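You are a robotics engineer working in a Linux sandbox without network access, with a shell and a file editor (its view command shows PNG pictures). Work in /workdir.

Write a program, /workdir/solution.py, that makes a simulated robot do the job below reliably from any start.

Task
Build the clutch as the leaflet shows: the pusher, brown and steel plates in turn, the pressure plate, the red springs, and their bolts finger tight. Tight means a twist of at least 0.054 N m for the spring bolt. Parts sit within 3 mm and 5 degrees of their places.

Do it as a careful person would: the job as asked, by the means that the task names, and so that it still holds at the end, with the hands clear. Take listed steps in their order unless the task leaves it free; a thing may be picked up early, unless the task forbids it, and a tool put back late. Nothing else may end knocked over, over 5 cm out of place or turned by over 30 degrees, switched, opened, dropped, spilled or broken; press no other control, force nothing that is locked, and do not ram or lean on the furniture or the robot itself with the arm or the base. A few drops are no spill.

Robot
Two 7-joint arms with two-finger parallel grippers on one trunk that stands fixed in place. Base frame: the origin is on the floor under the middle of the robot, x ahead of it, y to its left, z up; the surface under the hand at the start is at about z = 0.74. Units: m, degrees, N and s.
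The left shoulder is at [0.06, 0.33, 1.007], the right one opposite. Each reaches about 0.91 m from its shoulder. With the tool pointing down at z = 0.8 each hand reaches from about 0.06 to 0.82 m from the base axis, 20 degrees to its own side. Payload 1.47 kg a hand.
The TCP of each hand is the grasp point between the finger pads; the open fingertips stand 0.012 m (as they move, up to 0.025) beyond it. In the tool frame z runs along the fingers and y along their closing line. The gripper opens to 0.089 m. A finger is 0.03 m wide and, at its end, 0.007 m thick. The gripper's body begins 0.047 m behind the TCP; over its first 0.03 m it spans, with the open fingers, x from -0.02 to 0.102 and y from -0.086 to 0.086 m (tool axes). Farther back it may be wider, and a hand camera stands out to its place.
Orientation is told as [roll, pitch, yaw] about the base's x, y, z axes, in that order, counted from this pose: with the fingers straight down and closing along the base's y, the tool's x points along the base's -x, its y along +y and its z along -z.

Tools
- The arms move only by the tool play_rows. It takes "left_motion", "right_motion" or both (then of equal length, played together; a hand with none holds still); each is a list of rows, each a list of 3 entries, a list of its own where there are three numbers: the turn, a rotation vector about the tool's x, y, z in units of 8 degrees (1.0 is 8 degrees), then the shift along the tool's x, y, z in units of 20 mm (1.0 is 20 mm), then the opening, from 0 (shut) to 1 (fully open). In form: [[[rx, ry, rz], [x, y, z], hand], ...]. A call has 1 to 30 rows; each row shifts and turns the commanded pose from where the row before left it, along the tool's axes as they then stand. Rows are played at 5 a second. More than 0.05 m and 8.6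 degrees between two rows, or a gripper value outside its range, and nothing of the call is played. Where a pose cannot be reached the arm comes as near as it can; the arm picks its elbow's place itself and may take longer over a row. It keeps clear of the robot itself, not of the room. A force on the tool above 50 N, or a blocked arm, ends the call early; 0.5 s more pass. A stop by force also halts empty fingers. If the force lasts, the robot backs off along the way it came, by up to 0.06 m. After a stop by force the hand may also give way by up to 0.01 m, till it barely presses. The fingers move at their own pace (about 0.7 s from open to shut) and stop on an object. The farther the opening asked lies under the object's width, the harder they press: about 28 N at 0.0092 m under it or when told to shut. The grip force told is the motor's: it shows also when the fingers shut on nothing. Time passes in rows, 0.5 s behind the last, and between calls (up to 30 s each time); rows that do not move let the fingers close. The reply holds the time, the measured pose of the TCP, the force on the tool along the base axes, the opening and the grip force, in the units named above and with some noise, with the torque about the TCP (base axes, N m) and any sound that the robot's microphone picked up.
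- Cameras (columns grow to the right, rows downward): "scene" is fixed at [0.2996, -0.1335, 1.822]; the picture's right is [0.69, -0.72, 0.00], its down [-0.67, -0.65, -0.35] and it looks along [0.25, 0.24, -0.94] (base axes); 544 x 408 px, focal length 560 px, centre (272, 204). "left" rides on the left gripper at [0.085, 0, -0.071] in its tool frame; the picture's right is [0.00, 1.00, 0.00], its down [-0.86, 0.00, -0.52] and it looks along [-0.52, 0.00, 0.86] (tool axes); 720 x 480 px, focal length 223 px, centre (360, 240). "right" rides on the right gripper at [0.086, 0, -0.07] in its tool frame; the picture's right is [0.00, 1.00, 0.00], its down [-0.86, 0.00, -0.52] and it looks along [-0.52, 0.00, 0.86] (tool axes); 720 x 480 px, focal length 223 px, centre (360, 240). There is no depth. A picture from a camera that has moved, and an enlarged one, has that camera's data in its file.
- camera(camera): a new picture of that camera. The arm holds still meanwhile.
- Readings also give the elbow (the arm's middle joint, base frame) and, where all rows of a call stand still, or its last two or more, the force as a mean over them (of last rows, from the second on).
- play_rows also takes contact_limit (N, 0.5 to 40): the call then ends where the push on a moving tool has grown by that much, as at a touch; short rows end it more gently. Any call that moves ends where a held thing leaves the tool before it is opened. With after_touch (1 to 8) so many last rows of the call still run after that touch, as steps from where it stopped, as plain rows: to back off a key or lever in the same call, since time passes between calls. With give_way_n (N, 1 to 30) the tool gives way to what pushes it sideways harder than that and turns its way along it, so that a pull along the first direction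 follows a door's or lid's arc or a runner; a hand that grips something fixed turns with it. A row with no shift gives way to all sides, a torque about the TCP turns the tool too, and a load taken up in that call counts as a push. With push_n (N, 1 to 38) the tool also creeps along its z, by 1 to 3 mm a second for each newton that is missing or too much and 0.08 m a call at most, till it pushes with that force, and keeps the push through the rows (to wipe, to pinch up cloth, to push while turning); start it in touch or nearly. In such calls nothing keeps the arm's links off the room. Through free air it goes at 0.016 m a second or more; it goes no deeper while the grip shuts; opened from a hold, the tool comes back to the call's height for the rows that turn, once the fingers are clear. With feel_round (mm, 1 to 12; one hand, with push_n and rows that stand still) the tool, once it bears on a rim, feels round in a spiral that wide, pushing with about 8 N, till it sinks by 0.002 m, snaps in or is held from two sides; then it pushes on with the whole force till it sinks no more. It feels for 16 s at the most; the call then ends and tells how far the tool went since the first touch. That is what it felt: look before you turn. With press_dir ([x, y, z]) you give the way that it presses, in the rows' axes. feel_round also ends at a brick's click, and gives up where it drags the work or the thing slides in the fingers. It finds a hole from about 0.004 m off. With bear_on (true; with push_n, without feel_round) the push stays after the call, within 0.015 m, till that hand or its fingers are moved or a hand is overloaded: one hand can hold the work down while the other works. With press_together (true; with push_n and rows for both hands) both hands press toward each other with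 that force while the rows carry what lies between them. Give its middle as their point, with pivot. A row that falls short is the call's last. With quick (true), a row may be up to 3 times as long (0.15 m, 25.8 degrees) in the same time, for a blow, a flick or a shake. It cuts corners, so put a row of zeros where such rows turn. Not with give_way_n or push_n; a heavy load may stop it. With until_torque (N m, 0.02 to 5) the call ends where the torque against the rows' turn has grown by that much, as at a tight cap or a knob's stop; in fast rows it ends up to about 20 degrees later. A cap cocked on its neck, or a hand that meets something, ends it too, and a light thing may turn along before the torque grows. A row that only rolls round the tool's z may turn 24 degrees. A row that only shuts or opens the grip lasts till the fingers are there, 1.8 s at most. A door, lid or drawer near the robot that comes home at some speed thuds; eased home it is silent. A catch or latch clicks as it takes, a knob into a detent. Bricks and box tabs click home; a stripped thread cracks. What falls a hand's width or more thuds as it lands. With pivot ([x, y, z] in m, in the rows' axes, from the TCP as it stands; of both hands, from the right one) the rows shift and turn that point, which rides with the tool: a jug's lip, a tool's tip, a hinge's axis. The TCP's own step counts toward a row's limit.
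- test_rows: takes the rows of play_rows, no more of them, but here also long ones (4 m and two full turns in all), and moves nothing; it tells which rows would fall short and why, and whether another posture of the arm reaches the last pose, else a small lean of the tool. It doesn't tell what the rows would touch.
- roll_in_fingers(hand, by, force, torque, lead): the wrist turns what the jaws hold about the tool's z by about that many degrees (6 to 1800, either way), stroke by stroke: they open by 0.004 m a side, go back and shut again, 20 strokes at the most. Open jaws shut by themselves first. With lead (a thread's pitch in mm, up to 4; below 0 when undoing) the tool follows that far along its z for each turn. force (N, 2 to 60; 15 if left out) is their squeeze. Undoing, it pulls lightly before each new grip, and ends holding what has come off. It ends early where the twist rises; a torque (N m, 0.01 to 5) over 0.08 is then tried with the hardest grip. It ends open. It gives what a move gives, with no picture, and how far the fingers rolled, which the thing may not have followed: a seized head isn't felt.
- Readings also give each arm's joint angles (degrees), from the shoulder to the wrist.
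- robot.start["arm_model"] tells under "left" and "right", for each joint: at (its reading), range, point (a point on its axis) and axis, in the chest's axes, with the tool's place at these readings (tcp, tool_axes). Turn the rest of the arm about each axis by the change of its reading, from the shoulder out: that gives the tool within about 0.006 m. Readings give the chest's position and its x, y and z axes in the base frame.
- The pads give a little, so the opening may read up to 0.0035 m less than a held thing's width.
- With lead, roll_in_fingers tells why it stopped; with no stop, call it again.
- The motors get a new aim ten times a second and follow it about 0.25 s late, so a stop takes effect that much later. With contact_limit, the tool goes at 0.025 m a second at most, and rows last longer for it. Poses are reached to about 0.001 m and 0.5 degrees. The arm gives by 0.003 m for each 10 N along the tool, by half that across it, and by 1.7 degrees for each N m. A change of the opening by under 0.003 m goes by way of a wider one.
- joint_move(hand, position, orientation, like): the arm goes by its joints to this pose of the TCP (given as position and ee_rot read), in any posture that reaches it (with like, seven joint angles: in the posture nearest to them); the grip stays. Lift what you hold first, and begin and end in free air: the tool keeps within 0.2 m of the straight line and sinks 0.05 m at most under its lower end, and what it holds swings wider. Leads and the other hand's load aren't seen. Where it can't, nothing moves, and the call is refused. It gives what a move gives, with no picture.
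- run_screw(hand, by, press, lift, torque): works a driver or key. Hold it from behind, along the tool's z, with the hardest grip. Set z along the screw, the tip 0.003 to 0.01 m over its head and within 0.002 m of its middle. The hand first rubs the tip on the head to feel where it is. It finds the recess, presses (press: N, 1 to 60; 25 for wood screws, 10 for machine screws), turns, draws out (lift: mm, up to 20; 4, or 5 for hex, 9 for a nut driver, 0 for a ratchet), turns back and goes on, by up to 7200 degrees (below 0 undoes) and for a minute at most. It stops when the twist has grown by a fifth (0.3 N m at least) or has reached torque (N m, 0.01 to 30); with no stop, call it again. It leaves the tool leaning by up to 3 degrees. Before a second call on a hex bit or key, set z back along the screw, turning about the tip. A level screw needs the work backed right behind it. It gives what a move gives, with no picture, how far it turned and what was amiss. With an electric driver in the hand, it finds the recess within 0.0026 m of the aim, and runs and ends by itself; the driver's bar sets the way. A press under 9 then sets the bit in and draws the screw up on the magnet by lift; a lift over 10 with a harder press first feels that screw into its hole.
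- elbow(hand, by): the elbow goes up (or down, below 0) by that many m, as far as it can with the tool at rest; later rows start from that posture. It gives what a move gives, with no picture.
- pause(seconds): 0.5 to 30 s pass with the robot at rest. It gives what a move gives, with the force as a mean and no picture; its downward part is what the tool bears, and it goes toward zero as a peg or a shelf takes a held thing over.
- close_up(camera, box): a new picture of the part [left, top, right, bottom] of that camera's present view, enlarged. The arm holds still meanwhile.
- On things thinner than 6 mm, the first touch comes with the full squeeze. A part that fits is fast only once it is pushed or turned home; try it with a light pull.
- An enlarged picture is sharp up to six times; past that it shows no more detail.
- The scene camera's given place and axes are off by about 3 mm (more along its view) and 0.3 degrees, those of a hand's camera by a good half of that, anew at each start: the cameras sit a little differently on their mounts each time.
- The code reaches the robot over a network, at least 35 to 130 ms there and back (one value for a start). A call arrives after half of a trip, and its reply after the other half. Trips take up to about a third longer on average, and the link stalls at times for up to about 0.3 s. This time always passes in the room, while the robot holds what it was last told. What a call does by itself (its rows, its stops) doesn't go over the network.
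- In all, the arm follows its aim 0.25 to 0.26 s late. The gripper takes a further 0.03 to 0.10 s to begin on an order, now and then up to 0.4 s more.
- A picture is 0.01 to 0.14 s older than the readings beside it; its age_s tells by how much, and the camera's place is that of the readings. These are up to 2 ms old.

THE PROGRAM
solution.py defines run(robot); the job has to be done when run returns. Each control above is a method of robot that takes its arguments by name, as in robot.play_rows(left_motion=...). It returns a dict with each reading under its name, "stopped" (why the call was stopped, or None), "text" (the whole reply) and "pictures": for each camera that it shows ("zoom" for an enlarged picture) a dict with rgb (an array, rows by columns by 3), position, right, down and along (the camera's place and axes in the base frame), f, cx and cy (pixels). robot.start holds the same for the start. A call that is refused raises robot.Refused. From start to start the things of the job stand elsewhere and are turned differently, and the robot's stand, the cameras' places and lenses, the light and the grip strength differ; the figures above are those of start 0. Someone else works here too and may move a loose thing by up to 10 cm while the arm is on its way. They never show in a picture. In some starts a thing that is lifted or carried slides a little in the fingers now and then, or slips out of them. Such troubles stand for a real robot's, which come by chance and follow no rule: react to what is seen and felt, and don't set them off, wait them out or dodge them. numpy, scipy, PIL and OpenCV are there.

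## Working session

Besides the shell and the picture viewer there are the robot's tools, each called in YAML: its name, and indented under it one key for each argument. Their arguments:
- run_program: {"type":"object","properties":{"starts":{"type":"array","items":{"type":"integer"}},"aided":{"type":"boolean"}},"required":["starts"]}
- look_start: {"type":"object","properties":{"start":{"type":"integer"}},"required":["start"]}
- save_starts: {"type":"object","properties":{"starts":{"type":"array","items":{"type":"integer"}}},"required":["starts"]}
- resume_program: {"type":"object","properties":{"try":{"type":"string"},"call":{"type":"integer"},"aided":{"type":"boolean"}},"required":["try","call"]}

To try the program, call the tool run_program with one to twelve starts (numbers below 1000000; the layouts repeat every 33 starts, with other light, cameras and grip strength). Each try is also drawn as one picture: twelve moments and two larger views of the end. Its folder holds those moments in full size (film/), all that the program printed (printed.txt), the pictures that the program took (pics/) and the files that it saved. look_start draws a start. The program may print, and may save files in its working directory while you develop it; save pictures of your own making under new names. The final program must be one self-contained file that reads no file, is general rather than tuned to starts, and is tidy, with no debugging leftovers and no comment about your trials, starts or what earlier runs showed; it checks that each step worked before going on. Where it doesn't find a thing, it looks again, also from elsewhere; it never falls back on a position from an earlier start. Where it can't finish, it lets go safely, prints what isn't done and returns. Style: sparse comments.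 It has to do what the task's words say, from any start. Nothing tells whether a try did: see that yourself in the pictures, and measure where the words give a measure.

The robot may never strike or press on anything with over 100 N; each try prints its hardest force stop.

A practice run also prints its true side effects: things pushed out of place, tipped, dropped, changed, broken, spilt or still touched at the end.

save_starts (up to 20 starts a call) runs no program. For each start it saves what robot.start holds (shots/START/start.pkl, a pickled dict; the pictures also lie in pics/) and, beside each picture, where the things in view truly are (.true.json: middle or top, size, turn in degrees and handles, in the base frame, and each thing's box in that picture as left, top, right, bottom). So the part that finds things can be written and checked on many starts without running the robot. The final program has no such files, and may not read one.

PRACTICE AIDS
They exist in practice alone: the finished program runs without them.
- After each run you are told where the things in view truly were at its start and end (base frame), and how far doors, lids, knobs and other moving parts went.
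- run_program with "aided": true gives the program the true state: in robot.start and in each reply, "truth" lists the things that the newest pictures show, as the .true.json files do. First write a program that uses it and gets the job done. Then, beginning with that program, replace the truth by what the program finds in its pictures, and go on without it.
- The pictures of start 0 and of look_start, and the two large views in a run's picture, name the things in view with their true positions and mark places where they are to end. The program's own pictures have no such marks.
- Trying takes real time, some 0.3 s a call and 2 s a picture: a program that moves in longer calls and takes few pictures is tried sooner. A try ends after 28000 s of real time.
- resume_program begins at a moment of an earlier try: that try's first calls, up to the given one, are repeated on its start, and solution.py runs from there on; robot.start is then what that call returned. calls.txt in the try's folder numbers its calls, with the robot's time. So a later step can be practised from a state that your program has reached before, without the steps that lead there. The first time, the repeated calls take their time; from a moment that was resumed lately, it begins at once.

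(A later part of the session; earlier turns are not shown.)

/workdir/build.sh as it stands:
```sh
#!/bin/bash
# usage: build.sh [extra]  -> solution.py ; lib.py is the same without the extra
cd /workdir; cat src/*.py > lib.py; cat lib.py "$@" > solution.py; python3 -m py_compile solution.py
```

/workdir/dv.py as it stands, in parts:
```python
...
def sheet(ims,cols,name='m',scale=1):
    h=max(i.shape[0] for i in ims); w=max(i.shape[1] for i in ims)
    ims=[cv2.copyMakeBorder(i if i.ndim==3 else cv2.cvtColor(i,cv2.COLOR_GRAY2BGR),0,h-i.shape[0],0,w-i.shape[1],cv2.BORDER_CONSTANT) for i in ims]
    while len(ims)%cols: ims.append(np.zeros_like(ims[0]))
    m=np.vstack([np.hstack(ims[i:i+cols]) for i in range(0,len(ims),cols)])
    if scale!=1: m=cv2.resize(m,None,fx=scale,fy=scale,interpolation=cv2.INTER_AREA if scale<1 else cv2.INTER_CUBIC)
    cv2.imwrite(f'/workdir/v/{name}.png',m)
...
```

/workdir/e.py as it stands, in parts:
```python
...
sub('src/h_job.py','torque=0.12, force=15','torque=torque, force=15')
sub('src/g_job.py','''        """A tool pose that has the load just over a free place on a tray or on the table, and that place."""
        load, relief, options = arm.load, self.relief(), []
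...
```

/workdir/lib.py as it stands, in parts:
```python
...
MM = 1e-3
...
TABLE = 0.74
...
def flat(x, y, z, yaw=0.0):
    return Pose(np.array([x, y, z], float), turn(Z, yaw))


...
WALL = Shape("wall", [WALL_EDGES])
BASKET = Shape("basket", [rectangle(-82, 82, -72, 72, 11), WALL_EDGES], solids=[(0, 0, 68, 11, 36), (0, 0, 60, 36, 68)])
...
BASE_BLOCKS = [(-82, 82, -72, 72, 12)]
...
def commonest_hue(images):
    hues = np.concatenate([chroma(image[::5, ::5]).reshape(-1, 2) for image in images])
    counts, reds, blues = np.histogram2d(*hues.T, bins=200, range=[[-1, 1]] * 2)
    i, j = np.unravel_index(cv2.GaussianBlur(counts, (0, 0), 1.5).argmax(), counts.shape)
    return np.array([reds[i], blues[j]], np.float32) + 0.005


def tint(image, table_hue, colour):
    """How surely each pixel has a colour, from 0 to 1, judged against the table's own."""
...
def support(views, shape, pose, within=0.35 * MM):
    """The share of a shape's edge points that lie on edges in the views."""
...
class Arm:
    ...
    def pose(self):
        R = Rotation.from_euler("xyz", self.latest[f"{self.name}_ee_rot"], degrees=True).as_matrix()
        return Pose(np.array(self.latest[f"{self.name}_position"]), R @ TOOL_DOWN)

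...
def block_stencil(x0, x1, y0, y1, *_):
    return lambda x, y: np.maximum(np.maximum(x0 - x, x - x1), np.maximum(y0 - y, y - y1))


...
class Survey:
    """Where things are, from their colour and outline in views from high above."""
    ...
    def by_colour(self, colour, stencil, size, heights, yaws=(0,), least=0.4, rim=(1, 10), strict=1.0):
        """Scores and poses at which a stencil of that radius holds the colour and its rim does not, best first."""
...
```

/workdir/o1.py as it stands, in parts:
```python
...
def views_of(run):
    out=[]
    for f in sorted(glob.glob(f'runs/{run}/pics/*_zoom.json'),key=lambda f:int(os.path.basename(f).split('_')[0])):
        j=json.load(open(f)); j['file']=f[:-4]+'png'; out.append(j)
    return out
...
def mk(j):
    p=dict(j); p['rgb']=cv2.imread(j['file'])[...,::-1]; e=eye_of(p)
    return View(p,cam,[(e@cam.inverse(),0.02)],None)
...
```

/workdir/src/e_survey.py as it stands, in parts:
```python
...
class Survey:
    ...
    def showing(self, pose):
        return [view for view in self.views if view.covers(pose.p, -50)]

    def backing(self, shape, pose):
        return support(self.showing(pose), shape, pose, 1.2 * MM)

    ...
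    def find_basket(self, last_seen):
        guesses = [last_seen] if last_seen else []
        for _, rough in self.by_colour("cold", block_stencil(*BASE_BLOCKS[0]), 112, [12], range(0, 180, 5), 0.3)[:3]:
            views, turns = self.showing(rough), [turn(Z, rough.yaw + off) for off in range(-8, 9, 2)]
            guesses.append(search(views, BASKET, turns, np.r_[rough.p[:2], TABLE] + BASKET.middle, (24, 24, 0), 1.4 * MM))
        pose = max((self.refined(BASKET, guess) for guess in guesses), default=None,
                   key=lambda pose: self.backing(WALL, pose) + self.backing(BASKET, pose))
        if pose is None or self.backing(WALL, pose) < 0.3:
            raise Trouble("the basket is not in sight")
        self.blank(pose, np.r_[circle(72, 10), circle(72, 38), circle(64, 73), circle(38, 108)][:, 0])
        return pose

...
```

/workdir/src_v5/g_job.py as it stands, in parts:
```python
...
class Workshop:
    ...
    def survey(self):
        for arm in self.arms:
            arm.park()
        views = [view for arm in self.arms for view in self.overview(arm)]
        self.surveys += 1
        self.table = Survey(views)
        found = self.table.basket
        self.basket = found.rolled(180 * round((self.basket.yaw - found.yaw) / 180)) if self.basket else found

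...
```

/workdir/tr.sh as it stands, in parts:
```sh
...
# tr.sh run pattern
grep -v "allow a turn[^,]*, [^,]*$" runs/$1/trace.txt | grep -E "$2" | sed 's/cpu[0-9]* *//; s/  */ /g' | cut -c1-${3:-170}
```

run_program:
  starts: [807,801,740,795,798,804]

```text
start 807: the program ran to its end; ended at 184 s after 109 calls; force stops 0; side effects: none; picture: runs/042_start807/film.png
truly, at the start (base frame, m): clutch basket middle [0.528, 0.11, 0.788], turned -90.0 degrees; friction plate middle [0.479, 0.447, 0.761], turned -86.0 degrees; friction plate middle [0.488, 0.307, 0.761], turned -77.0 degrees; friction plate middle [0.618, 0.456, 0.761], turned -100.0 degrees; friction plate middle [0.628, 0.316, 0.761], turned -81.0 degrees; steel plate middle [0.523, -0.075, 0.761], turned -83.0 degrees; steel plate middle [0.523, -0.215, 0.761], turned -94.0 degrees; steel plate middle [0.663, -0.075, 0.761], turned -78.0 degrees; pressure plate middle [0.663, -0.215, 0.771], turned -80.0 degrees; clutch pusher middle [0.68, 0.139, 0.758], turned 76.0 degrees; clutch spring middle [0.395, 0.176, 0.753], turned -100.0 degrees; clutch spring middle [0.68, 0.016, 0.753], turned -76.0 degrees; clutch spring middle [0.761, 0.043, 0.753], turned -174.0 degrees; clutch spring middle [0.758, 0.124, 0.753], turned -175.0 degrees; spring bolt middle [0.757, 0.238, 0.752], turned -159.0 degrees; spring bolt middle [0.697, 0.092, 0.764], turned 178.0 degrees
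truly, at the end (base frame, m): clutch basket middle [0.528, 0.11, 0.788], turned -90.0 degrees; friction plate middle [0.479, 0.447, 0.761], turned -86.0 degrees; friction plate middle [0.488, 0.307, 0.761], turned -77.0 degrees; friction plate middle [0.618, 0.456, 0.761], turned -100.0 degrees; friction plate middle [0.628, 0.316, 0.761], turned -81.0 degrees; steel plate middle [0.273, -0.078, 0.741], turned -45.0 degrees; steel plate middle [0.523, -0.215, 0.761], turned -94.0 degrees; steel plate middle [0.663, -0.075, 0.761], turned -78.0 degrees; pressure plate middle [0.663, -0.215, 0.771], turned -80.0 degrees; clutch pusher middle [0.68, 0.139, 0.758], turned 76.0 degrees; clutch spring middle [0.395, 0.176, 0.753], turned -100.0 degrees; clutch spring middle [0.68, 0.016, 0.753], turned -76.0 degrees; clutch spring middle [0.761, 0.043, 0.753], turned -174.0 degrees; clutch spring middle [0.758, 0.124, 0.753], turned -175.0 degrees; spring bolt middle [0.757, 0.238, 0.752], turned -159.0 degrees; spring bolt middle [0.697, 0.092, 0.764], turned 178.0 degrees
11 steel plate
TROUBLE the table's edge cannot be felt

start 801: the program ran to its end; ended at 172 s after 100 calls; force stops 0; side effects: none; picture: runs/042_start801/film.png
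truly, at the start (base frame, m): clutch basket middle [0.562, 0.094, 0.788], turned -90.0 degrees; friction plate middle [0.485, 0.477, 0.761], turned -82.0 degrees; friction plate middle [0.505, 0.338, 0.761], turned -73.0 degrees; friction plate middle [0.623, 0.497, 0.761], turned -96.0 degrees; friction plate middle [0.644, 0.358, 0.761], turned -77.0 degrees; steel plate middle [0.575, -0.079, 0.761], turned -83.0 degrees; steel plate middle [0.577, -0.219, 0.761], turned -94.0 degrees; steel plate middle [0.715, -0.078, 0.761], turned -78.0 degrees; pressure plate middle [0.717, -0.218, 0.771], turned -80.0 degrees; clutch pusher middle [0.709, 0.202, 0.751], turned 148.0 degrees; clutch spring middle [0.673, 0.041, 0.761], turned 79.0 degrees; clutch spring middle [0.694, 0.131, 0.761], turned 91.0 degrees; clutch spring middle [0.714, 0.073, 0.761], turned -177.0 degrees; clutch spring middle [0.455, 0.0, 0.753], turned -100.0 degrees; spring bolt middle [0.803, 0.167, 0.752], turned -176.0 degrees; spring bolt middle [0.804, 0.056, 0.752], turned 30.0 degrees
truly, at the end (base frame, m): clutch basket middle [0.562, 0.094, 0.788], turned -90.0 degrees; friction plate middle [0.485, 0.477, 0.761], turned -82.0 degrees; friction plate middle [0.505, 0.338, 0.761], turned -73.0 degrees; friction plate middle [0.623, 0.497, 0.761], turned -96.0 degrees; friction plate middle [0.644, 0.358, 0.761], turned -77.0 degrees; steel plate middle [0.282, 0.034, 0.741], turned -37.0 degrees; steel plate middle [0.577, -0.219, 0.761], turned -94.0 degrees; steel plate middle [0.715, -0.078, 0.761], turned -78.0 degrees; pressure plate middle [0.717, -0.218, 0.771], turned -80.0 degrees; clutch pusher middle [0.709, 0.202, 0.751], turned 148.0 degrees; clutch spring middle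 [0.673, 0.041, 0.761], turned 79.0 degrees; clutch spring middle [0.694, 0.131, 0.761], turned 91.0 degrees; clutch spring middle [0.714, 0.073, 0.761], turned -177.0 degrees; clutch spring middle [0.455, 0.0, 0.753], turned -100.0 degrees; spring bolt middle [0.803, 0.167, 0.752], turned -176.0 degrees; spring bolt middle [0.804, 0.056, 0.752], turned 30.0 degrees
9 steel plate
TROUBLE the fingers did not shut on the steel plate

start 740: the program crashed; ended at 34 s after 18 calls; force stops 0; side effects: none; picture: runs/042_start740/film.png
truly, at the start (base frame, m): clutch basket middle [0.528, 0.06, 0.788], turned -90.0 degrees; friction plate middle [0.523, 0.385, 0.761], turned -90.0 degrees; friction plate middle [0.523, 0.245, 0.761], turned -81.0 degrees; friction plate middle [0.663, 0.385, 0.761], turned -104.0 degrees; friction plate middle [0.663, 0.245, 0.761], turned -85.0 degrees; steel plate middle [0.543, -0.126, 0.761], turned -80.0 degrees; steel plate middle [0.551, -0.266, 0.761], turned -91.0 degrees; steel plate middle [0.683, -0.119, 0.761], turned -75.0 degrees; pressure plate middle [0.691, -0.258, 0.771], turned -77.0 degrees; clutch pusher middle [0.761, 0.353, 0.751], turned 121.0 degrees; clutch spring middle [0.767, 0.308, 0.753], turned -75.0 degrees; clutch spring middle [0.408, 0.107, 0.753], turned -98.0 degrees; clutch spring middle [0.615, 0.085, 0.753], turned 41.0 degrees; clutch spring middle [0.622, 0.138, 0.753], turned 97.0 degrees; spring bolt middle [0.427, 0.191, 0.752], turned -50.0 degrees; spring bolt middle [0.678, 0.079, 0.76], turned -10.0 degrees
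truly, at the end (base frame, m): clutch basket middle [0.528, 0.06, 0.788], turned -90.0 degrees; friction plate middle [0.523, 0.385, 0.761], turned -90.0 degrees; friction plate middle [0.523, 0.245, 0.761], turned -81.0 degrees; friction plate middle [0.663, 0.385, 0.761], turned -104.0 degrees; friction plate middle [0.663, 0.245, 0.761], turned -85.0 degrees; steel plate middle [0.543, -0.126, 0.761], turned -80.0 degrees; steel plate middle [0.551, -0.266, 0.761], turned -91.0 degrees; steel plate middle [0.683, -0.119, 0.761], turned -75.0 degrees; pressure plate middle [0.691, -0.258, 0.771], turned -77.0 degrees; clutch pusher middle [0.761, 0.353, 0.751], turned 121.0 degrees; clutch spring middle [0.767, 0.308, 0.753], turned -75.0 degrees; clutch spring middle [0.408, 0.107, 0.753], turned -98.0 degrees; clutch spring middle [0.615, 0.085, 0.753], turned 41.0 degrees; clutch spring middle [0.622, 0.138, 0.753], turned 97.0 degrees; spring bolt middle [0.427, 0.191, 0.752], turned -50.0 degrees; spring bolt middle [0.678, 0.079, 0.76], turned -10.0 degrees
Traceback (most recent call last):
  File "solution.py", line 1832, in run
    shop.survey()
    ~~~~~~~~~~~^^
  File "solution.py", line 1775, in g
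    try: r=f(*a,**k)
           ~^^^^^^^^
  File "solution.py", line 1153, in survey
    self.table = Survey(views, self.basket)
                 ~~~~~~^^^^^^^^^^^^^^^^^^^^
  File "solution.py", line 864, in __init__
    self.basket = self.find_basket(basket)
                  ~~~~~~~~~~~~~~~~^^^^^^^^
  File "solution.py", line 961, in find_basket
    raise Trouble("the basket is not in sight")
<run_path>.Trouble: the basket is not in sight

start 795: the program ran to its end; ended at 173 s after 106 calls; force stops 0; side effects: none; picture: runs/042_start795/film.png
truly, at the start (base frame, m): clutch basket middle [0.471, 0.016, 0.788], turned 91.0 degrees; friction plate middle [0.504, 0.325, 0.761], turned -89.0 degrees; friction plate middle [0.507, 0.185, 0.761], turned -80.0 degrees; friction plate middle [0.644, 0.328, 0.761], turned -103.0 degrees; friction plate middle [0.647, 0.188, 0.761], turned -84.0 degrees; steel plate middle [0.485, -0.179, 0.761], turned -81.0 degrees; steel plate middle [0.489, -0.319, 0.761], turned -92.0 degrees; steel plate middle [0.625, -0.175, 0.761], turned -76.0 degrees; pressure plate middle [0.629, -0.315, 0.771], turned -78.0 degrees; clutch pusher middle [0.591, -0.072, 0.751], turned 126.0 degrees; clutch spring middle [0.62, 0.058, 0.753], turned -51.0 degrees; clutch spring middle [0.584, -0.026, 0.753], turned -68.0 degrees; clutch spring middle [0.759, 0.225, 0.753], turned -27.0 degrees; clutch spring middle [0.859, -0.269, 0.753], turned -53.0 degrees; spring bolt middle [0.582, 0.079, 0.752], turned 161.0 degrees; spring bolt middle [0.598, -0.01, 0.752], turned 147.0 degrees
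truly, at the end (base frame, m): clutch basket middle [0.471, 0.016, 0.788], turned 91.0 degrees; friction plate middle [0.504, 0.325, 0.761], turned -89.0 degrees; friction plate middle [0.507, 0.185, 0.761], turned -80.0 degrees; friction plate middle [0.644, 0.328, 0.761], turned -103.0 degrees; friction plate middle [0.647, 0.188, 0.761], turned -84.0 degrees; steel plate middle [0.272, -0.25, 0.741], turned -57.0 degrees; steel plate middle [0.489, -0.319, 0.761], turned -92.0 degrees; steel plate middle [0.625, -0.175, 0.761], turned -76.0 degrees; pressure plate middle [0.629, -0.315, 0.771], turned -78.0 degrees; clutch pusher middle [0.591, -0.072, 0.751], turned 126.0 degrees; clutch spring middle [0.62, 0.058, 0.753], turned -51.0 degrees; clutch spring middle [0.584, -0.026, 0.753], turned -68.0 degrees; clutch spring middle [0.759, 0.225, 0.753], turned -27.0 degrees; clutch spring middle [0.859, -0.269, 0.753], turned -53.0 degrees; spring bolt middle [0.582, 0.079, 0.752], turned 161.0 degrees; spring bolt middle [0.598, -0.01, 0.752], turned 147.0 degrees
2 steel plate
TROUBLE the table's edge cannot be felt

start 798: the program ran to its end; ended at 169 s after 100 calls; force stops 0; side effects: cl friction1 is still touched; picture: runs/042_start798/film.png
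truly, at the start (base frame, m): clutch basket middle [0.416, 0.012, 0.788], turned -172.0 degrees; friction plate middle [0.485, 0.377, 0.761], turned -88.0 degrees; friction plate middle [0.49, 0.237, 0.761], turned -79.0 degrees; friction plate middle [0.625, 0.382, 0.761], turned -102.0 degrees; friction plate middle [0.63, 0.242, 0.761], turned -83.0 degrees; steel plate middle [0.523, -0.175, 0.761], turned -83.0 degrees; steel plate middle [0.523, -0.315, 0.761], turned -94.0 degrees; steel plate middle [0.663, -0.175, 0.761], turned -78.0 degrees; pressure plate middle [0.663, -0.315, 0.771], turned -80.0 degrees; clutch pusher middle [0.759, -0.217, 0.751], turned 97.0 degrees; clutch spring middle [0.557, -0.009, 0.753], turned -69.0 degrees; clutch spring middle [0.554, 0.068, 0.753], turned 42.0 degrees; clutch spring middle [0.627, 0.092, 0.748], turned 90.0 degrees; clutch spring middle [0.628, -0.005, 0.748], turned 87.0 degrees; spring bolt middle [0.595, 0.096, 0.752], turned 1.0 degrees; spring bolt middle [0.671, 0.034, 0.764], turned 180.0 degrees
truly, at the end (base frame, m): clutch basket middle [0.416, 0.012, 0.788], turned -172.0 degrees; friction plate middle [0.485, 0.377, 0.761], turned -88.0 degrees; friction plate middle [0.416, 0.009, 0.883], turned -36.0 degrees; friction plate middle [0.625, 0.382, 0.761], turned -102.0 degrees; friction plate middle [0.63, 0.242, 0.761], turned -83.0 degrees; steel plate middle [0.523, -0.175, 0.761], turned -83.0 degrees; steel plate middle [0.523, -0.315, 0.761], turned -94.0 degrees; steel plate middle [0.663, -0.175, 0.761], turned -78.0 degrees; pressure plate middle [0.663, -0.315, 0.771], turned -80.0 degrees; clutch pusher middle [0.759, -0.217, 0.751], turned 97.0 degrees; clutch spring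 middle [0.557, -0.009, 0.753], turned -69.0 degrees; clutch spring middle [0.554, 0.068, 0.753], turned 42.0 degrees; clutch spring middle [0.627, 0.092, 0.748], turned 90.0 degrees; clutch spring middle [0.628, -0.005, 0.748], turned 87.0 degrees; spring bolt middle [0.595, 0.096, 0.752], turned 1.0 degrees; spring bolt middle [0.671, 0.034, 0.764], turned 180.0 degrees
1 brown plate
taken right [287.9 289.9 786.2] y39.8 t179.9 0.0175 [-1.3 50.8 24.8] y4.4 t179.8
 held [ 2.3 51.  24.4] y2.1 t179.6
 held [ 2.4 51.1 23.8] y2.3 t178.6

start 804: the program ran to its end; ended at 169 s after 99 calls; force stops 0; side effects: cl friction1 is still touched; picture: runs/042_start804/film.png
truly, at the start (base frame, m): clutch basket middle [0.49, 0.069, 0.788], turned 174.0 degrees; friction plate middle [0.451, 0.393, 0.761], turned -88.0 degrees; friction plate middle [0.455, 0.253, 0.761], turned -79.0 degrees; friction plate middle [0.591, 0.397, 0.761], turned -102.0 degrees; friction plate middle [0.595, 0.257, 0.761], turned -83.0 degrees; steel plate middle [0.494, -0.14, 0.761], turned -78.0 degrees; steel plate middle [0.505, -0.279, 0.761], turned -89.0 degrees; steel plate middle [0.633, -0.129, 0.761], turned -73.0 degrees; pressure plate middle [0.644, -0.268, 0.771], turned -75.0 degrees; clutch pusher middle [0.626, 0.035, 0.751], turned 108.0 degrees; clutch spring middle [0.621, -0.035, 0.748], turned -45.0 degrees; clutch spring middle [0.747, -0.103, 0.753], turned 11.0 degrees; clutch spring middle [0.672, 0.04, 0.761], turned 90.0 degrees; clutch spring middle [0.752, 0.054, 0.753], turned -69.0 degrees; spring bolt middle [0.716, 0.122, 0.764], turned 90.0 degrees; spring bolt middle [0.61, 0.146, 0.752], turned -130.0 degrees
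truly, at the end (base frame, m): clutch basket middle [0.49, 0.069, 0.788], turned 174.0 degrees; friction plate middle [0.451, 0.393, 0.761], turned -88.0 degrees; friction plate middle [0.491, 0.068, 0.88], turned -96.0 degrees; friction plate middle [0.591, 0.397, 0.761], turned -102.0 degrees; friction plate middle [0.595, 0.257, 0.761], turned -83.0 degrees; steel plate middle [0.494, -0.14, 0.761], turned -78.0 degrees; steel plate middle [0.505, -0.279, 0.761], turned -89.0 degrees; steel plate middle [0.633, -0.129, 0.761], turned -73.0 degrees; pressure plate middle [0.644, -0.268, 0.771], turned -75.0 degrees; clutch pusher middle [0.626, 0.035, 0.751], turned 108.0 degrees; clutch spring middle [0.621, -0.035, 0.748], turned -45.0 degrees; clutch spring middle [0.747, -0.103, 0.753], turned 11.0 degrees; clutch spring middle [0.672, 0.04, 0.761], turned 90.0 degrees; clutch spring middle [0.752, 0.054, 0.753], turned -69.0 degrees; spring bolt middle [0.716, 0.122, 0.764], turned 90.0 degrees; spring bolt middle [0.61, 0.146, 0.752], turned -130.0 degrees
7 brown plate
taken right [273.7 267.8 785.6] y67.9 t179.8 0.0176 [-1.8 51.4 24.8] y42.1 t179.6
 held [ 0.  51.  24.5] y41.7 t179.5
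 held [-0.2 51.2 24.9] y41.8 t179.3
```

```bash
cd /workdir; for r in runs/042_*; do echo $r; grep -E "plan_pull|push |take |! |stop " $r/trace.txt | tail -8 | sed 's/cpu[0-9]* *//; s/  */ /g' | cut -c1-170; done
```

```text
runs/042_start740
 33.8 c18 ! survey the basket is not in sight
runs/042_start795
 165.4 c97 push left [ 180.8 -250.1 763.9] y-89.3 t179.9 [-0.2, -0.1, 0.9]
 166.2 c98 push left [ 180.8 -250.1 763.8] y-89.3 t179.9 [-0.2, -1.2, 1.2]
 167.0 c99 push left [ 180.8 -250.1 763.8] y-89.3 t179.9 [0.0, -0.4, -0.4]
 167.7 c100 push left [ 180.8 -250.1 763.8] y-89.3 t179.9 [0.7, 0.1, 0.5]
 168.5 c101 push left [ 180.8 -250.1 763.8] y-89.3 t179.9 [0.3, 0.6, -0.1]
 169.3 c102 push left [ 180.8 -250.1 763.8] y-89.3 t179.9 [-0.5, 0.1, 0.0]
 170.1 c103 push left [ 180.8 -250.1 763.8] y-89.3 t179.9 [0.2, 0.6, 0.7]
 173.0 c106 ! take_at_edge the table's edge cannot be felt
runs/042_start798
 119.6 c66 take left brown plate [489.6 237.7 759.9] y11.0 t0.6 0.0183 1 -> None w17.8
 159.5 c93 push right [288. 289.7 765.1] y39.8 t179.9 [-1.4, -1.8, 2.5]
 160.8 c94 take right brown plate [320.3 250. 740.6] y35.4 t0.4 0.0183 1 -> None w17.5
runs/042_start801
 159.8 c89 push right [251.2 35. 766.2] y87.3 t179.7 [1.3, 0.2, 3.7]
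 160.9 c90 push right [242.6 35.3 766.5] y87.3 t179.8 [1.0, -0.8, 2.8]
 162.1 c91 push right [232.7 35.4 766.6] y87.3 t179.9 [-0.6, 0.0, 0.1]
 163.3 c92 push right [223.9 35.9 765.9] y87.3 t179.9 [0.4, -0.6, 0.8]
 164.5 c93 push right [215.6 36.9 765.2] y87.3 t179.9 [1.0, -1.0, 0.9]
 165.7 c94 push right [206.9 36.6 761.9] y87.3 t179.9 [0.0, -0.1, -0.3]
 171.8 c100 ! take the fingers did not shut on the steel plate
 171.8 c100 ! take_at_edge the fingers did not shut on the steel plate
runs/042_start804
 127.3 c68 take right brown plate [455. 252.8 760.1] y10.6 t0.5 0.0183 1 -> None w17.6
 159.5 c93 push right [273.6 268.1 765.1] y67.9 t180.0 [-0.2, -0.7, 3.1]
 160.9 c94 take right brown plate [321.1 247.9 740.2] y25.8 t0.2 0.0183 1 -> None w17.6
runs/042_start807
 175.8 c100 push left [183. -85.1 765.1] y-82.5 t179.6 [1.1, 0.0, 2.7]
 176.6 c101 push left [183. -85.1 765.1] y-82.5 t179.6 [1.6, 0.0, 3.1]
 177.4 c102 push left [183. -85.1 765.1] y-82.5 t179.6 [1.9, 0.4, 3.6]
 178.2 c103 push left [183. -85.1 765.1] y-82.5 t179.6 [0.7, 1.1, 3.4]
 179.0 c104 push left [183. -85.1 765.1] y-82.5 t179.6 [2.3, 0.8, 4.3]
 179.8 c105 push left [183. -85.1 765.1] y-82.5 t179.6 [1.2, 1.1, 3.2]
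 180.5 c106 push left [183. -85.1 765.1] y-82.5 t179.6 [1.1, 0.4, 3.1]
 183.6 c109 ! take_at_edge the table's edge cannot be felt
```

```bash
cd /workdir && for r in 807 795 801; do echo $r; grep -E "push |plan_pull|note|stop " runs/042_start$r/trace.txt | sed -n '/plan_pull/,$p' | head -16 | sed 's/cpu[0-9]* *//; s/  */ /g' | cut -c1-200; done
cat > o2.py <<'E'
from o1 import *
S=[j for j in views_of('042_start740') if j['position'][2]>1.17]
V=[mk(j) for j in S[:6]]
for h in (V[:3],V[3:]):
    hue=commonest_hue([v.image for v in h])
    for v in h: v.table_hue=hue
b=Survey.backing
def bb(self,shape,pose):
    r=b(self,shape,pose); print(shape.name,(pose.p*1e3).round(),round(pose.yaw),round(r,2)); return r
Survey.backing=bb
Survey.by_edges=lambda *a: sys.exit()
Survey(V,None)
E
python3 o2.py 2>&1 | tail -9
```

```text
807
 147.4 c81 plan_pull steel plate [317.5 -68.1 740. ] y14.8 t0.0 <<run_path>.Relief object at 0x7f8e96f99810> -> (left, G(end1 [270.1 -74.2 766.4] y-82.7 t180.0 c3.7), [-0.992 -0.128 0. ]) 
 163.6 c89 push left [263.2 -75.5 765.8] y-82.5 t179.5 [1.3, -0.3, 4.2]
 164.8 c90 push left [252.5 -76.5 766.4] y-82.6 t179.6 [1.3, -0.1, 3.2]
 165.9 c91 push left [243.3 -77.4 766.2] y-82.5 t179.6 [0.7, -0.1, 3.2]
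 167.2 c92 push left [234.4 -78.8 766.5] y-82.5 t179.6 [1.0, 0.2, 3.1]
 168.3 c93 push left [224.8 -79.5 766.7] y-82.6 t179.6 [0.1, 0.3, 1.0]
 169.5 c94 push left [217.4 -80.9 766.8] y-82.5 t179.6 [0.0, 0.7, 3.2]
 170.7 c95 push left [207.4 -82.2 766.6] y-82.6 t179.6 [0.4, 0.8, 1.0]
 171.9 c96 push left [198.7 -82.6 765.4] y-82.5 t179.6 [1.0, -0.5, -0.1]
 173.1 c97 push left [190.3 -84.5 765. ] y-82.5 t179.6 [1.9, 0.1, 2.0]
 174.2 c98 note left play_rows {'left hand out of reach, approached as far as the arm can': "row 3 (row 3: the arm would meet the robot's body; short by "}
 174.2 c98 push left [184.1 -84.8 765.1] y-82.5 t179.6 [1.8, -0.1, 3.3]
 175.0 c99 note left play_rows {'left hand out of reach, approached as far as the arm can': "row 1 (row 1: the arm would meet the robot's body; short by "}
 175.0 c99 push left [183. -85.1 765.1] y-82.5 t179.6 [1.5, 0.7, 3.7]
 175.8 c100 note left play_rows {'left hand out of reach, approached as far as the arm can': "row 1 (row 1: the arm would meet the robot's body; short by "}
 175.8 c100 push left [183. -85.1 765.1] y-82.5 t179.6 [1.1, 0.0, 2.7]
795
 143.3 c80 plan_pull steel plate [ 319.9 -247.7 740. ] y3.9 t0.0 <<run_path>.Relief object at 0x7f8d66c71810> -> (left, G(end1 [ 272.1 -248.4 766.4] y-89.1 t180.0 c3.6), [-1. -0.015 0. ]) 
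 152.6 c85 push left [ 264.6 -248.9 765.4] y-89.3 t179.9 [2.5, -0.1, 3.5]
 153.7 c86 push left [ 255.3 -249. 765.5] y-89.3 t179.8 [1.9, 0.7, 3.8]
 154.9 c87 push left [ 245.8 -249.3 766.4] y-89.4 t179.9 [1.5, -0.9, 2.8]
 156.1 c88 push left [ 236.6 -249.1 766.6] y-89.3 t180.0 [1.3, 0.3, 3.6]
 157.2 c89 push left [ 226.3 -249.1 766.9] y-89.4 t179.9 [0.2, 0.7, 1.9]
 158.4 c90 push left [ 218.8 -249.2 766.8] y-89.3 t179.9 [-0.1, -0.3, 3.7]
 159.6 c91 push left [ 209.4 -249.3 766.7] y-89.4 t180.0 [1.7, 0.8, 2.1]
 160.8 c92 push left [ 199.7 -249.3 766.1] y-89.4 t179.8 [-0.2, 0.4, -0.4]
 161.9 c93 push left [ 192.5 -250.4 765.2] y-89.4 t179.9 [1.6, 0.2, 2.9]
 163.1 c94 push left [ 181.7 -249.2 763.8] y-89.4 t179.9 [-0.2, 0.2, -0.3]
 163.9 c95 note left play_rows {'left hand out of reach, approached as far as the arm can': "row 1 (row 1: the arm would meet the robot's body; short by "}
 163.9 c95 push left [ 181.9 -250.5 763.8] y-89.3 t179.9 [-0.8, -0.5, -0.5]
 164.7 c96 note left play_rows {'left hand out of reach, approached as far as the arm can': "row 1 (row 1: the arm would meet the robot's body; short by "}
 164.7 c96 push left [ 180.6 -250. 763.8] y-89.3 t179.9 [0.1, -0.6, -0.3]
 165.4 c97 note left play_rows {'left hand out of reach, approached as far as the arm can': "row 1 (row 1: the arm would meet the robot's body; short by "}
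801
 141.4 c80 plan_pull steel plate [317.4 32.1 740. ] y22.6 t0.0 <<run_path>.Relief object at 0x7f304819d810> -> (right, G(end1 [269.7 34.5 766.4] y87.1 t180.0 c3.6), [-0.999 0.05 0. ]) 
 158.6 c88 push right [261.4 34.6 765.2] y87.3 t179.8 [1.6, 0.7, 0.9]
 159.8 c89 push right [251.2 35. 766.2] y87.3 t179.7 [1.3, 0.2, 3.7]
 160.9 c90 push right [242.6 35.3 766.5] y87.3 t179.8 [1.0, -0.8, 2.8]
 162.1 c91 push right [232.7 35.4 766.6] y87.3 t179.9 [-0.6, 0.0, 0.1]
 163.3 c92 push right [223.9 35.9 765.9] y87.3 t179.9 [0.4, -0.6, 0.8]
 164.5 c93 push right [215.6 36.9 765.2] y87.3 t179.9 [1.0, -1.0, 0.9]
 165.7 c94 push right [206.9 36.6 761.9] y87.3 t179.9 [0.0, -0.1, -0.3]
  File "/workdir/o2.py", line 12, in <module>
    Survey(V,None)
    ~~~~~~^^^^^^^^
  File "/workdir/lib.py", line 864, in __init__
    self.basket = self.find_basket(basket)
                  ~~~~~~~~~~~~~~~~^^^^^^^^
  File "/workdir/lib.py", line 961, in find_basket
    raise Trouble("the basket is not in sight")
lib.Trouble: the basket is not in sight
```

```bash
cd /workdir && python3 - <<'E'
def sub(f,a,b):
    s=open(f).read(); assert s.count(a)==1,(f,a,s.count(a)); open(f,'w').write(s.replace(a,b))
s=open('src_v5/g_job.py').read(); open('src/g_job.py','w').write(s)
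sub('src/g_job.py','Survey(views)','Survey(views, self.basket)')
sub('src/e_survey.py','range(0, 180, 5), 0.3)[:3]','range(0, 180, 5), 0.18)[:4]')
E
./build.sh; diff -r src src_v5; python3 t.py; timeout 60 python3 o2.py 2>&1 | tail -10; md5sum solution.py
```

```text
diff -r src/e_survey.py src_v5/e_survey.py
35c35
<     def __init__(self, views, basket):
---
>     def __init__(self, views):
42c42
<         self.basket = self.find_basket(basket)
---
>         self.basket = self.find_basket()
122,127d121
<     def showing(self, pose):
<         return [view for view in self.views if view.covers(pose.p, -50)]
< 
<     def backing(self, shape, pose):
<         return support(self.showing(pose), shape, pose, 1.2 * MM)
< 
129c123,124
<         return fit(self.showing(pose), shape, pose, (4, 3, 2, 1.3), (5, 5, 0.01, 0.01, 0.01, 3))
---
>         views = [view for view in self.views if view.covers(pose.p, -50)]
>         return fit(views, shape, pose, (4, 3, 2, 1.3), (5, 5, 0.01, 0.01, 0.01, 3))
131,138c126,135
<     def find_basket(self, last_seen):
<         guesses = [last_seen] if last_seen else []
<         for _, rough in self.by_colour("cold", block_stencil(*BASE_BLOCKS[0]), 112, [12], range(0, 180, 5), 0.18)[:4]:
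<             views, turns = self.showing(rough), [turn(Z, rough.yaw + off) for off in range(-8, 9, 2)]
<             guesses.append(search(views, BASKET, turns, np.r_[rough.p[:2], TABLE] + BASKET.middle, (24, 24, 0), 1.4 * MM))
<         pose = max((self.refined(BASKET, guess) for guess in guesses), default=None,
<                    key=lambda pose: self.backing(WALL, pose) + self.backing(BASKET, pose))
<         if pose is None or self.backing(WALL, pose) < 0.3:
---
>     def find_basket(self):
>         found = []
>         for _, rough in self.by_colour("cold", block_stencil(*BASE_BLOCKS[0]), 112, [12], range(0, 180, 5), 0.3)[:3]:
>             views = [view for view in self.views if view.covers(rough.p, -50)]
>             turns = [turn(Z, rough.yaw + off) for off in range(-8, 9, 2)]
>             pose = search(views, BASKET, turns, np.r_[rough.p[:2], TABLE] + BASKET.middle, (24, 24, 0), 1.4 * MM)
>             pose = self.refined(BASKET, pose)
>             found.append((support(views, WALL, pose, 1.2 * MM), BASKET, pose))
>         agreement, _, pose = best_of(found)
>         if agreement < 0.3:
diff -r src/g_job.py src_v5/g_job.py
39c39
<         self.table = Survey(views, self.basket)
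---
>         self.table = Survey(views)
unused def run
135 1708 0
Traceback (most recent call last):
  File "/workdir/o2.py", line 12, in <module>
    Survey(V,None)
    ~~~~~~^^^^^^^^
  File "/workdir/lib.py", line 864, in __init__
    self.basket = self.find_basket(basket)
                  ~~~~~~~~~~~~~~~~^^^^^^^^
  File "/workdir/lib.py", line 961, in find_basket
    raise Trouble("the basket is not in sight")
lib.Trouble: the basket is not in sight
f9bb45a738d275875c6dc353c2d75fd8  solution.py
```

```bash
cd /workdir && cat > o3.py <<'E'
from o1 import *
import dv
for run in ('042_start740','041_start740'):
    S=[j for j in views_of(run) if j['position'][2]>1.17]
    V=[mk(j) for j in S[:6]]
    for h in (V[:3],V[3:]):
        hue=commonest_hue([v.image for v in h]); print(run,len(S),hue)
        for v in h: v.table_hue=hue
    def fb(self,_):
        print([(p.p.round(3),round(p.yaw)) for p in self.leaflets],[(round(float(s),2),p.p.round(3)) for s,p in self.by_colour("cold", block_stencil(*BASE_BLOCKS[0]), 112, [12], range(0, 180, 5), 0.05)[:3]])
        if run[2]=='2': dv.sheet([np.uint8(v.image[...,::-1]) for v in V]+[np.uint8(255*tint(v.image,v.table_hue,'cold')*w) for v,w in zip(V,self.weights)],3,scale=.5)
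        raise Trouble
    Survey.find_basket=fb
    try: Survey(V,None)
    except Trouble: pass
E
python3 o3.py
```

```text
042_start740 6 [ 0.265      -0.35500002]
042_start740 6 [ 0.255      -0.35500002]
[(array([0.78, 0.06, 0.74]), 0)] [(0.79, array([0.53 , 0.06 , 0.752])), (0.4, array([ 0.706, -0.276,  0.752])), (0.33, array([ 0.834, -0.5  ,  0.752]))]
041_start740 6 [ 0.265 -0.365]
041_start740 6 [ 0.255      -0.35500002]
[(array([0.78, 0.06, 0.74]), 0)] [(0.79, array([0.53 , 0.06 , 0.752])), (0.4, array([ 0.706, -0.276,  0.752])), (0.3, array([ 0.83 , -0.5  ,  0.752]))]
```

View /workdir/v/m.png

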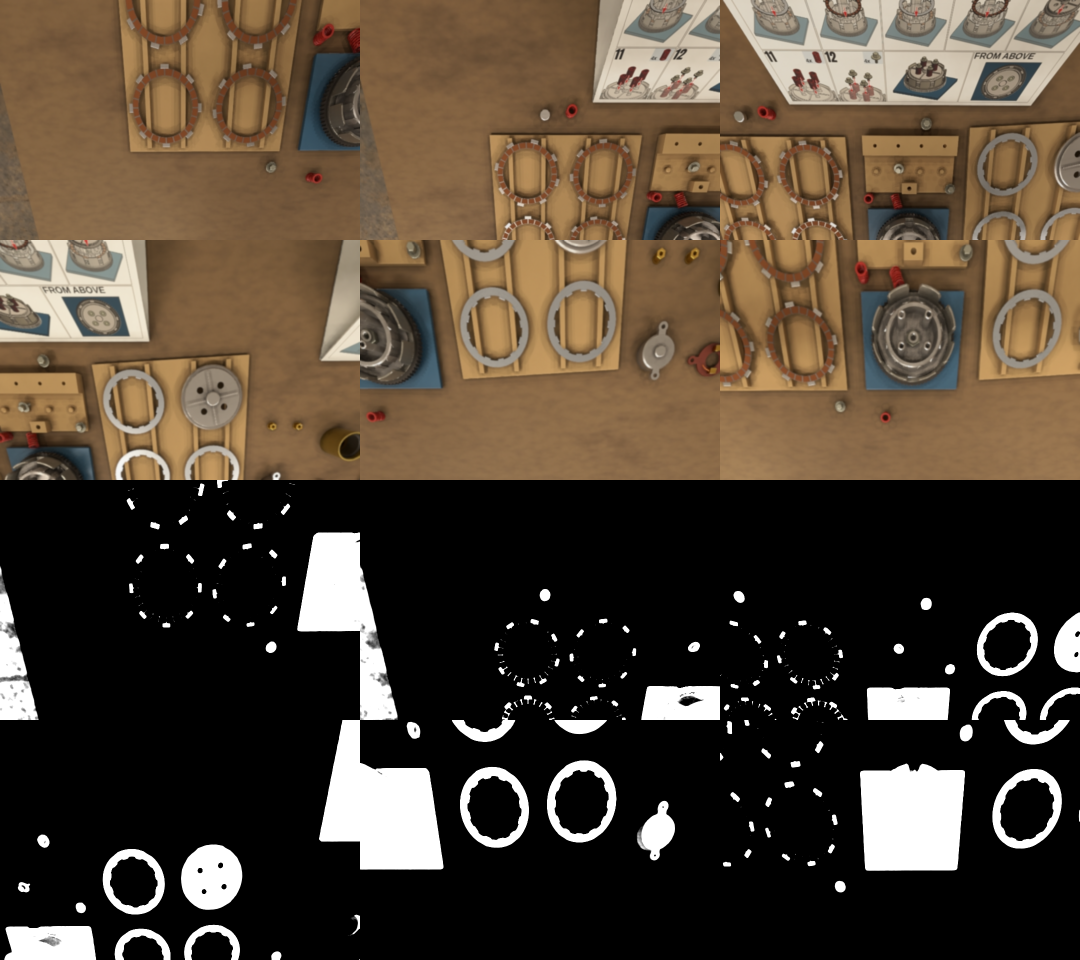

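```bash
cd /workdir && python3 - <<'E'
def sub(f,a,b):
    s=open(f).read(); assert s.count(a)==1,(f,a,s.count(a)); open(f,'w').write(s.replace(a,b))
sub('src/e_survey.py','range(0, 180, 5), 0.18)[:4]','range(0, 180, 5), 0.3)[:3]')
sub('src/e_survey.py','self.backing(WALL, pose) + self.backing(BASKET, pose))','self.backing(WALL, pose) * self.backing(BASKET, pose))')
E
./build.sh; cat > o4.py <<'E'
from o1 import *
from multiprocessing import Pool
cv2.setNumThreads(1)
def one(a):
    run,i,known=a
    S=[j for j in views_of(run) if j['position'][2]>1.17]
    V=[mk(j) for j in S[i:i+6]]
    for h in (V[:3],V[3:]):
        hue=commonest_hue([v.image for v in h])
        for v in h: v.table_hue=hue
    out=[]
    def bb(self,shape,pose):
        r=support(self.showing(pose),shape,pose,1.2*MM); out.append(f"[{pose.p[0]*1e3:.0f} {pose.p[1]*1e3:.0f} y{pose.yaw:.0f}] W{r:.2f}" if shape is WALL else f"B{r:.2f}"); return r
    def stop(*a): raise KeyError
    Survey.backing=bb; Survey.by_edges=stop
    try: Survey(V,known)
    except KeyError: pass
    except Trouble: out.append('FAIL')
    return f"{run} {i}: "+' '.join(out[:-1])+' => '+out[-1]
if __name__=='__main__':
    jobs=[('042_start740',0,None)]+[('039_start795',i,flat(.471,.016,TABLE,91)) for i in (96,84,60)]+[(r[5:],0,None) for r in sorted(glob.glob('runs/03[79]_*'))]
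    with Pool(os.cpu_count()) as p:
        for r in p.imap(one,jobs): print(r,flush=True)
E
OMP_NUM_THREADS=1 timeout 100 python3 o4.py
```

```text
042_start740 0: [530 60 y90] W0.39 B0.45 [681 -252 y7] W0.25 B0.21 [836 -520 y-0] W0.00 B0.98 => [530 60 y90] W0.39
039_start795 96: [469 18 y91] W0.54 B0.52 [461 27 y2] W0.38 B0.36 [487 -77 y8] W0.10 B0.21 => [469 18 y91] W0.54
039_start795 84: [469 17 y91] W0.66 B0.61 [469 16 y9] W0.52 B0.29 [486 -78 y9] W0.11 B0.22 => [469 17 y91] W0.66
039_start795 60: [469 17 y91] W0.65 B0.61 [469 17 y10] W0.58 B0.29 [487 -81 y8] W0.12 B0.21 => [469 17 y91] W0.65
037_start761 0: [482 113 y96] W0.64 B0.62 [831 -468 y-0] W0.05 B0.72 [658 -201 y-10] W0.30 B0.23 => [482 113 y96] W0.64
037_start764 0: [528 59 y90] W0.73 B0.65 [657 -248 y171] W0.28 B0.20 [835 -518 y0] W0.00 B0.96 => [528 59 y90] W0.73
037_start767 0: [525 10 y90] W0.55 B0.52 [635 -311 y173] W0.34 B0.25 => [525 10 y90] W0.55
037_start770 0: [502 50 y97] W0.74 B0.71 [577 -266 y-0] W0.18 B0.39 [832 -516 y-0] W0.00 B0.97 => [502 50 y97] W0.74
037_start776 0: [533 68 y92] W0.71 B0.66 [635 -272 y-5] W0.21 B0.29 [832 -515 y-0] W0.00 B0.98 => [533 68 y92] W0.71
037_start779 0: [508 12 y82] W0.58 B0.71 [658 -296 y169] W0.34 B0.22 => [508 12 y82] W0.58
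037_start780 0: [519 -68 y-0] W0.53 B0.62 [818 593 y-9] W0.24 B0.09 [626 -358 y164] W0.32 B0.24 => [519 -68 y-0] W0.53
037_start782 0: [534 66 y92] W0.76 B0.72 [624 -266 y3] W0.21 B0.30 [833 -517 y-0] W0.00 B0.98 => [534 66 y92] W0.76
037_start785 0: [527 -39 y90] W0.68 B0.65 [653 -348 y173] W0.32 B0.23 [847 595 y7] W0.33 B0.14 => [527 -39 y90] W0.68
037_start788 0: [584 120 y88] W0.66 B0.63 [846 -468 y-0] W0.25 B0.37 [686 -208 y87] W0.22 B0.26 => [584 120 y88] W0.66
037_start790 0: [527 59 y90] W0.72 B0.62 [655 -260 y168] W0.29 B0.21 [834 -517 y-0] W0.00 B0.98 => [527 59 y90] W0.72
037_start791 0: [443 53 y93] W0.65 B0.61 [654 -253 y173] W0.26 B0.20 [832 -518 y-0] W0.00 B0.98 => [443 53 y93] W0.65
039_start792 0: [467 118 y-0] W0.70 B0.69 [836 -469 y0] W0.03 B0.71 [643 -206 y171] W0.26 B0.23 => [467 118 y-0] W0.70
039_start795 0: [469 17 y91] W0.61 B0.64 [619 -301 y172] W0.31 B0.22 => [469 17 y91] W0.61
039_start798 0: [415 12 y8] W0.85 B0.78 [658 -298 y168] W0.27 B0.21 => [415 12 y8] W0.85
039_start801 0: [563 96 y90] W0.66 B0.71 [840 -466 y-1] W0.12 B0.33 [703 -200 y175] W0.21 B0.22 => [563 96 y90] W0.66
039_start804 0: [488 67 y174] W0.75 B0.61 [630 -257 y178] W0.21 B0.22 [831 -520 y-0] W0.00 B0.97 => [488 67 y174] W0.75
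039_start807 0: [526 111 y90] W0.78 B0.82 [832 -467 y-0] W0.05 B0.72 [644 -194 y99] W0.23 B0.22 => [526 111 y90] W0.78
039_start816 0: [525 61 y90] W0.70 B0.71 [654 -249 y172] W0.33 B0.23 [830 -517 y-0] W0.00 B0.97 => [525 61 y90] W0.70
039_start819 0: [463 46 y172] W0.52 B0.55 [627 -253 y165] W0.25 B0.22 [833 -511 y-0] W0.00 B0.95 => [463 46 y172] W0.52
039_start821 0: [584 120 y88] W0.57 B0.62 [844 -469 y-0] W0.20 B0.36 [685 -209 y88] W0.29 B0.26 => [584 120 y88] W0.57
039_start822 0: [578 9 y90] W0.62 B0.69 [727 -317 y175] W0.27 B0.28 => [578 9 y90] W0.62
```

```bash
cd /workdir && ./build.sh && python3 t.py; cmp solution.py lib.py && md5sum solution.py; tail -9 solution.py; rm -rf src_v6; cp -r src src_v6; pgrep -fa "python3 o"
```

```text
unused def run
135 1708 0
5aab2ce969b4a9d4ffa7383efbba4c6e  solution.py


def run(robot):
    clutch = Clutch(robot)
    steps = clutch.steps()
    while steps and clutch.attempt(*steps[0], sum(name == steps[0][0] for name, _ in steps)):
        steps.pop(0)
    clutch.shop.clear_hands()
    print("Not done: " + ", ".join(name for name, _ in steps) if steps else "The clutch is built.")
```

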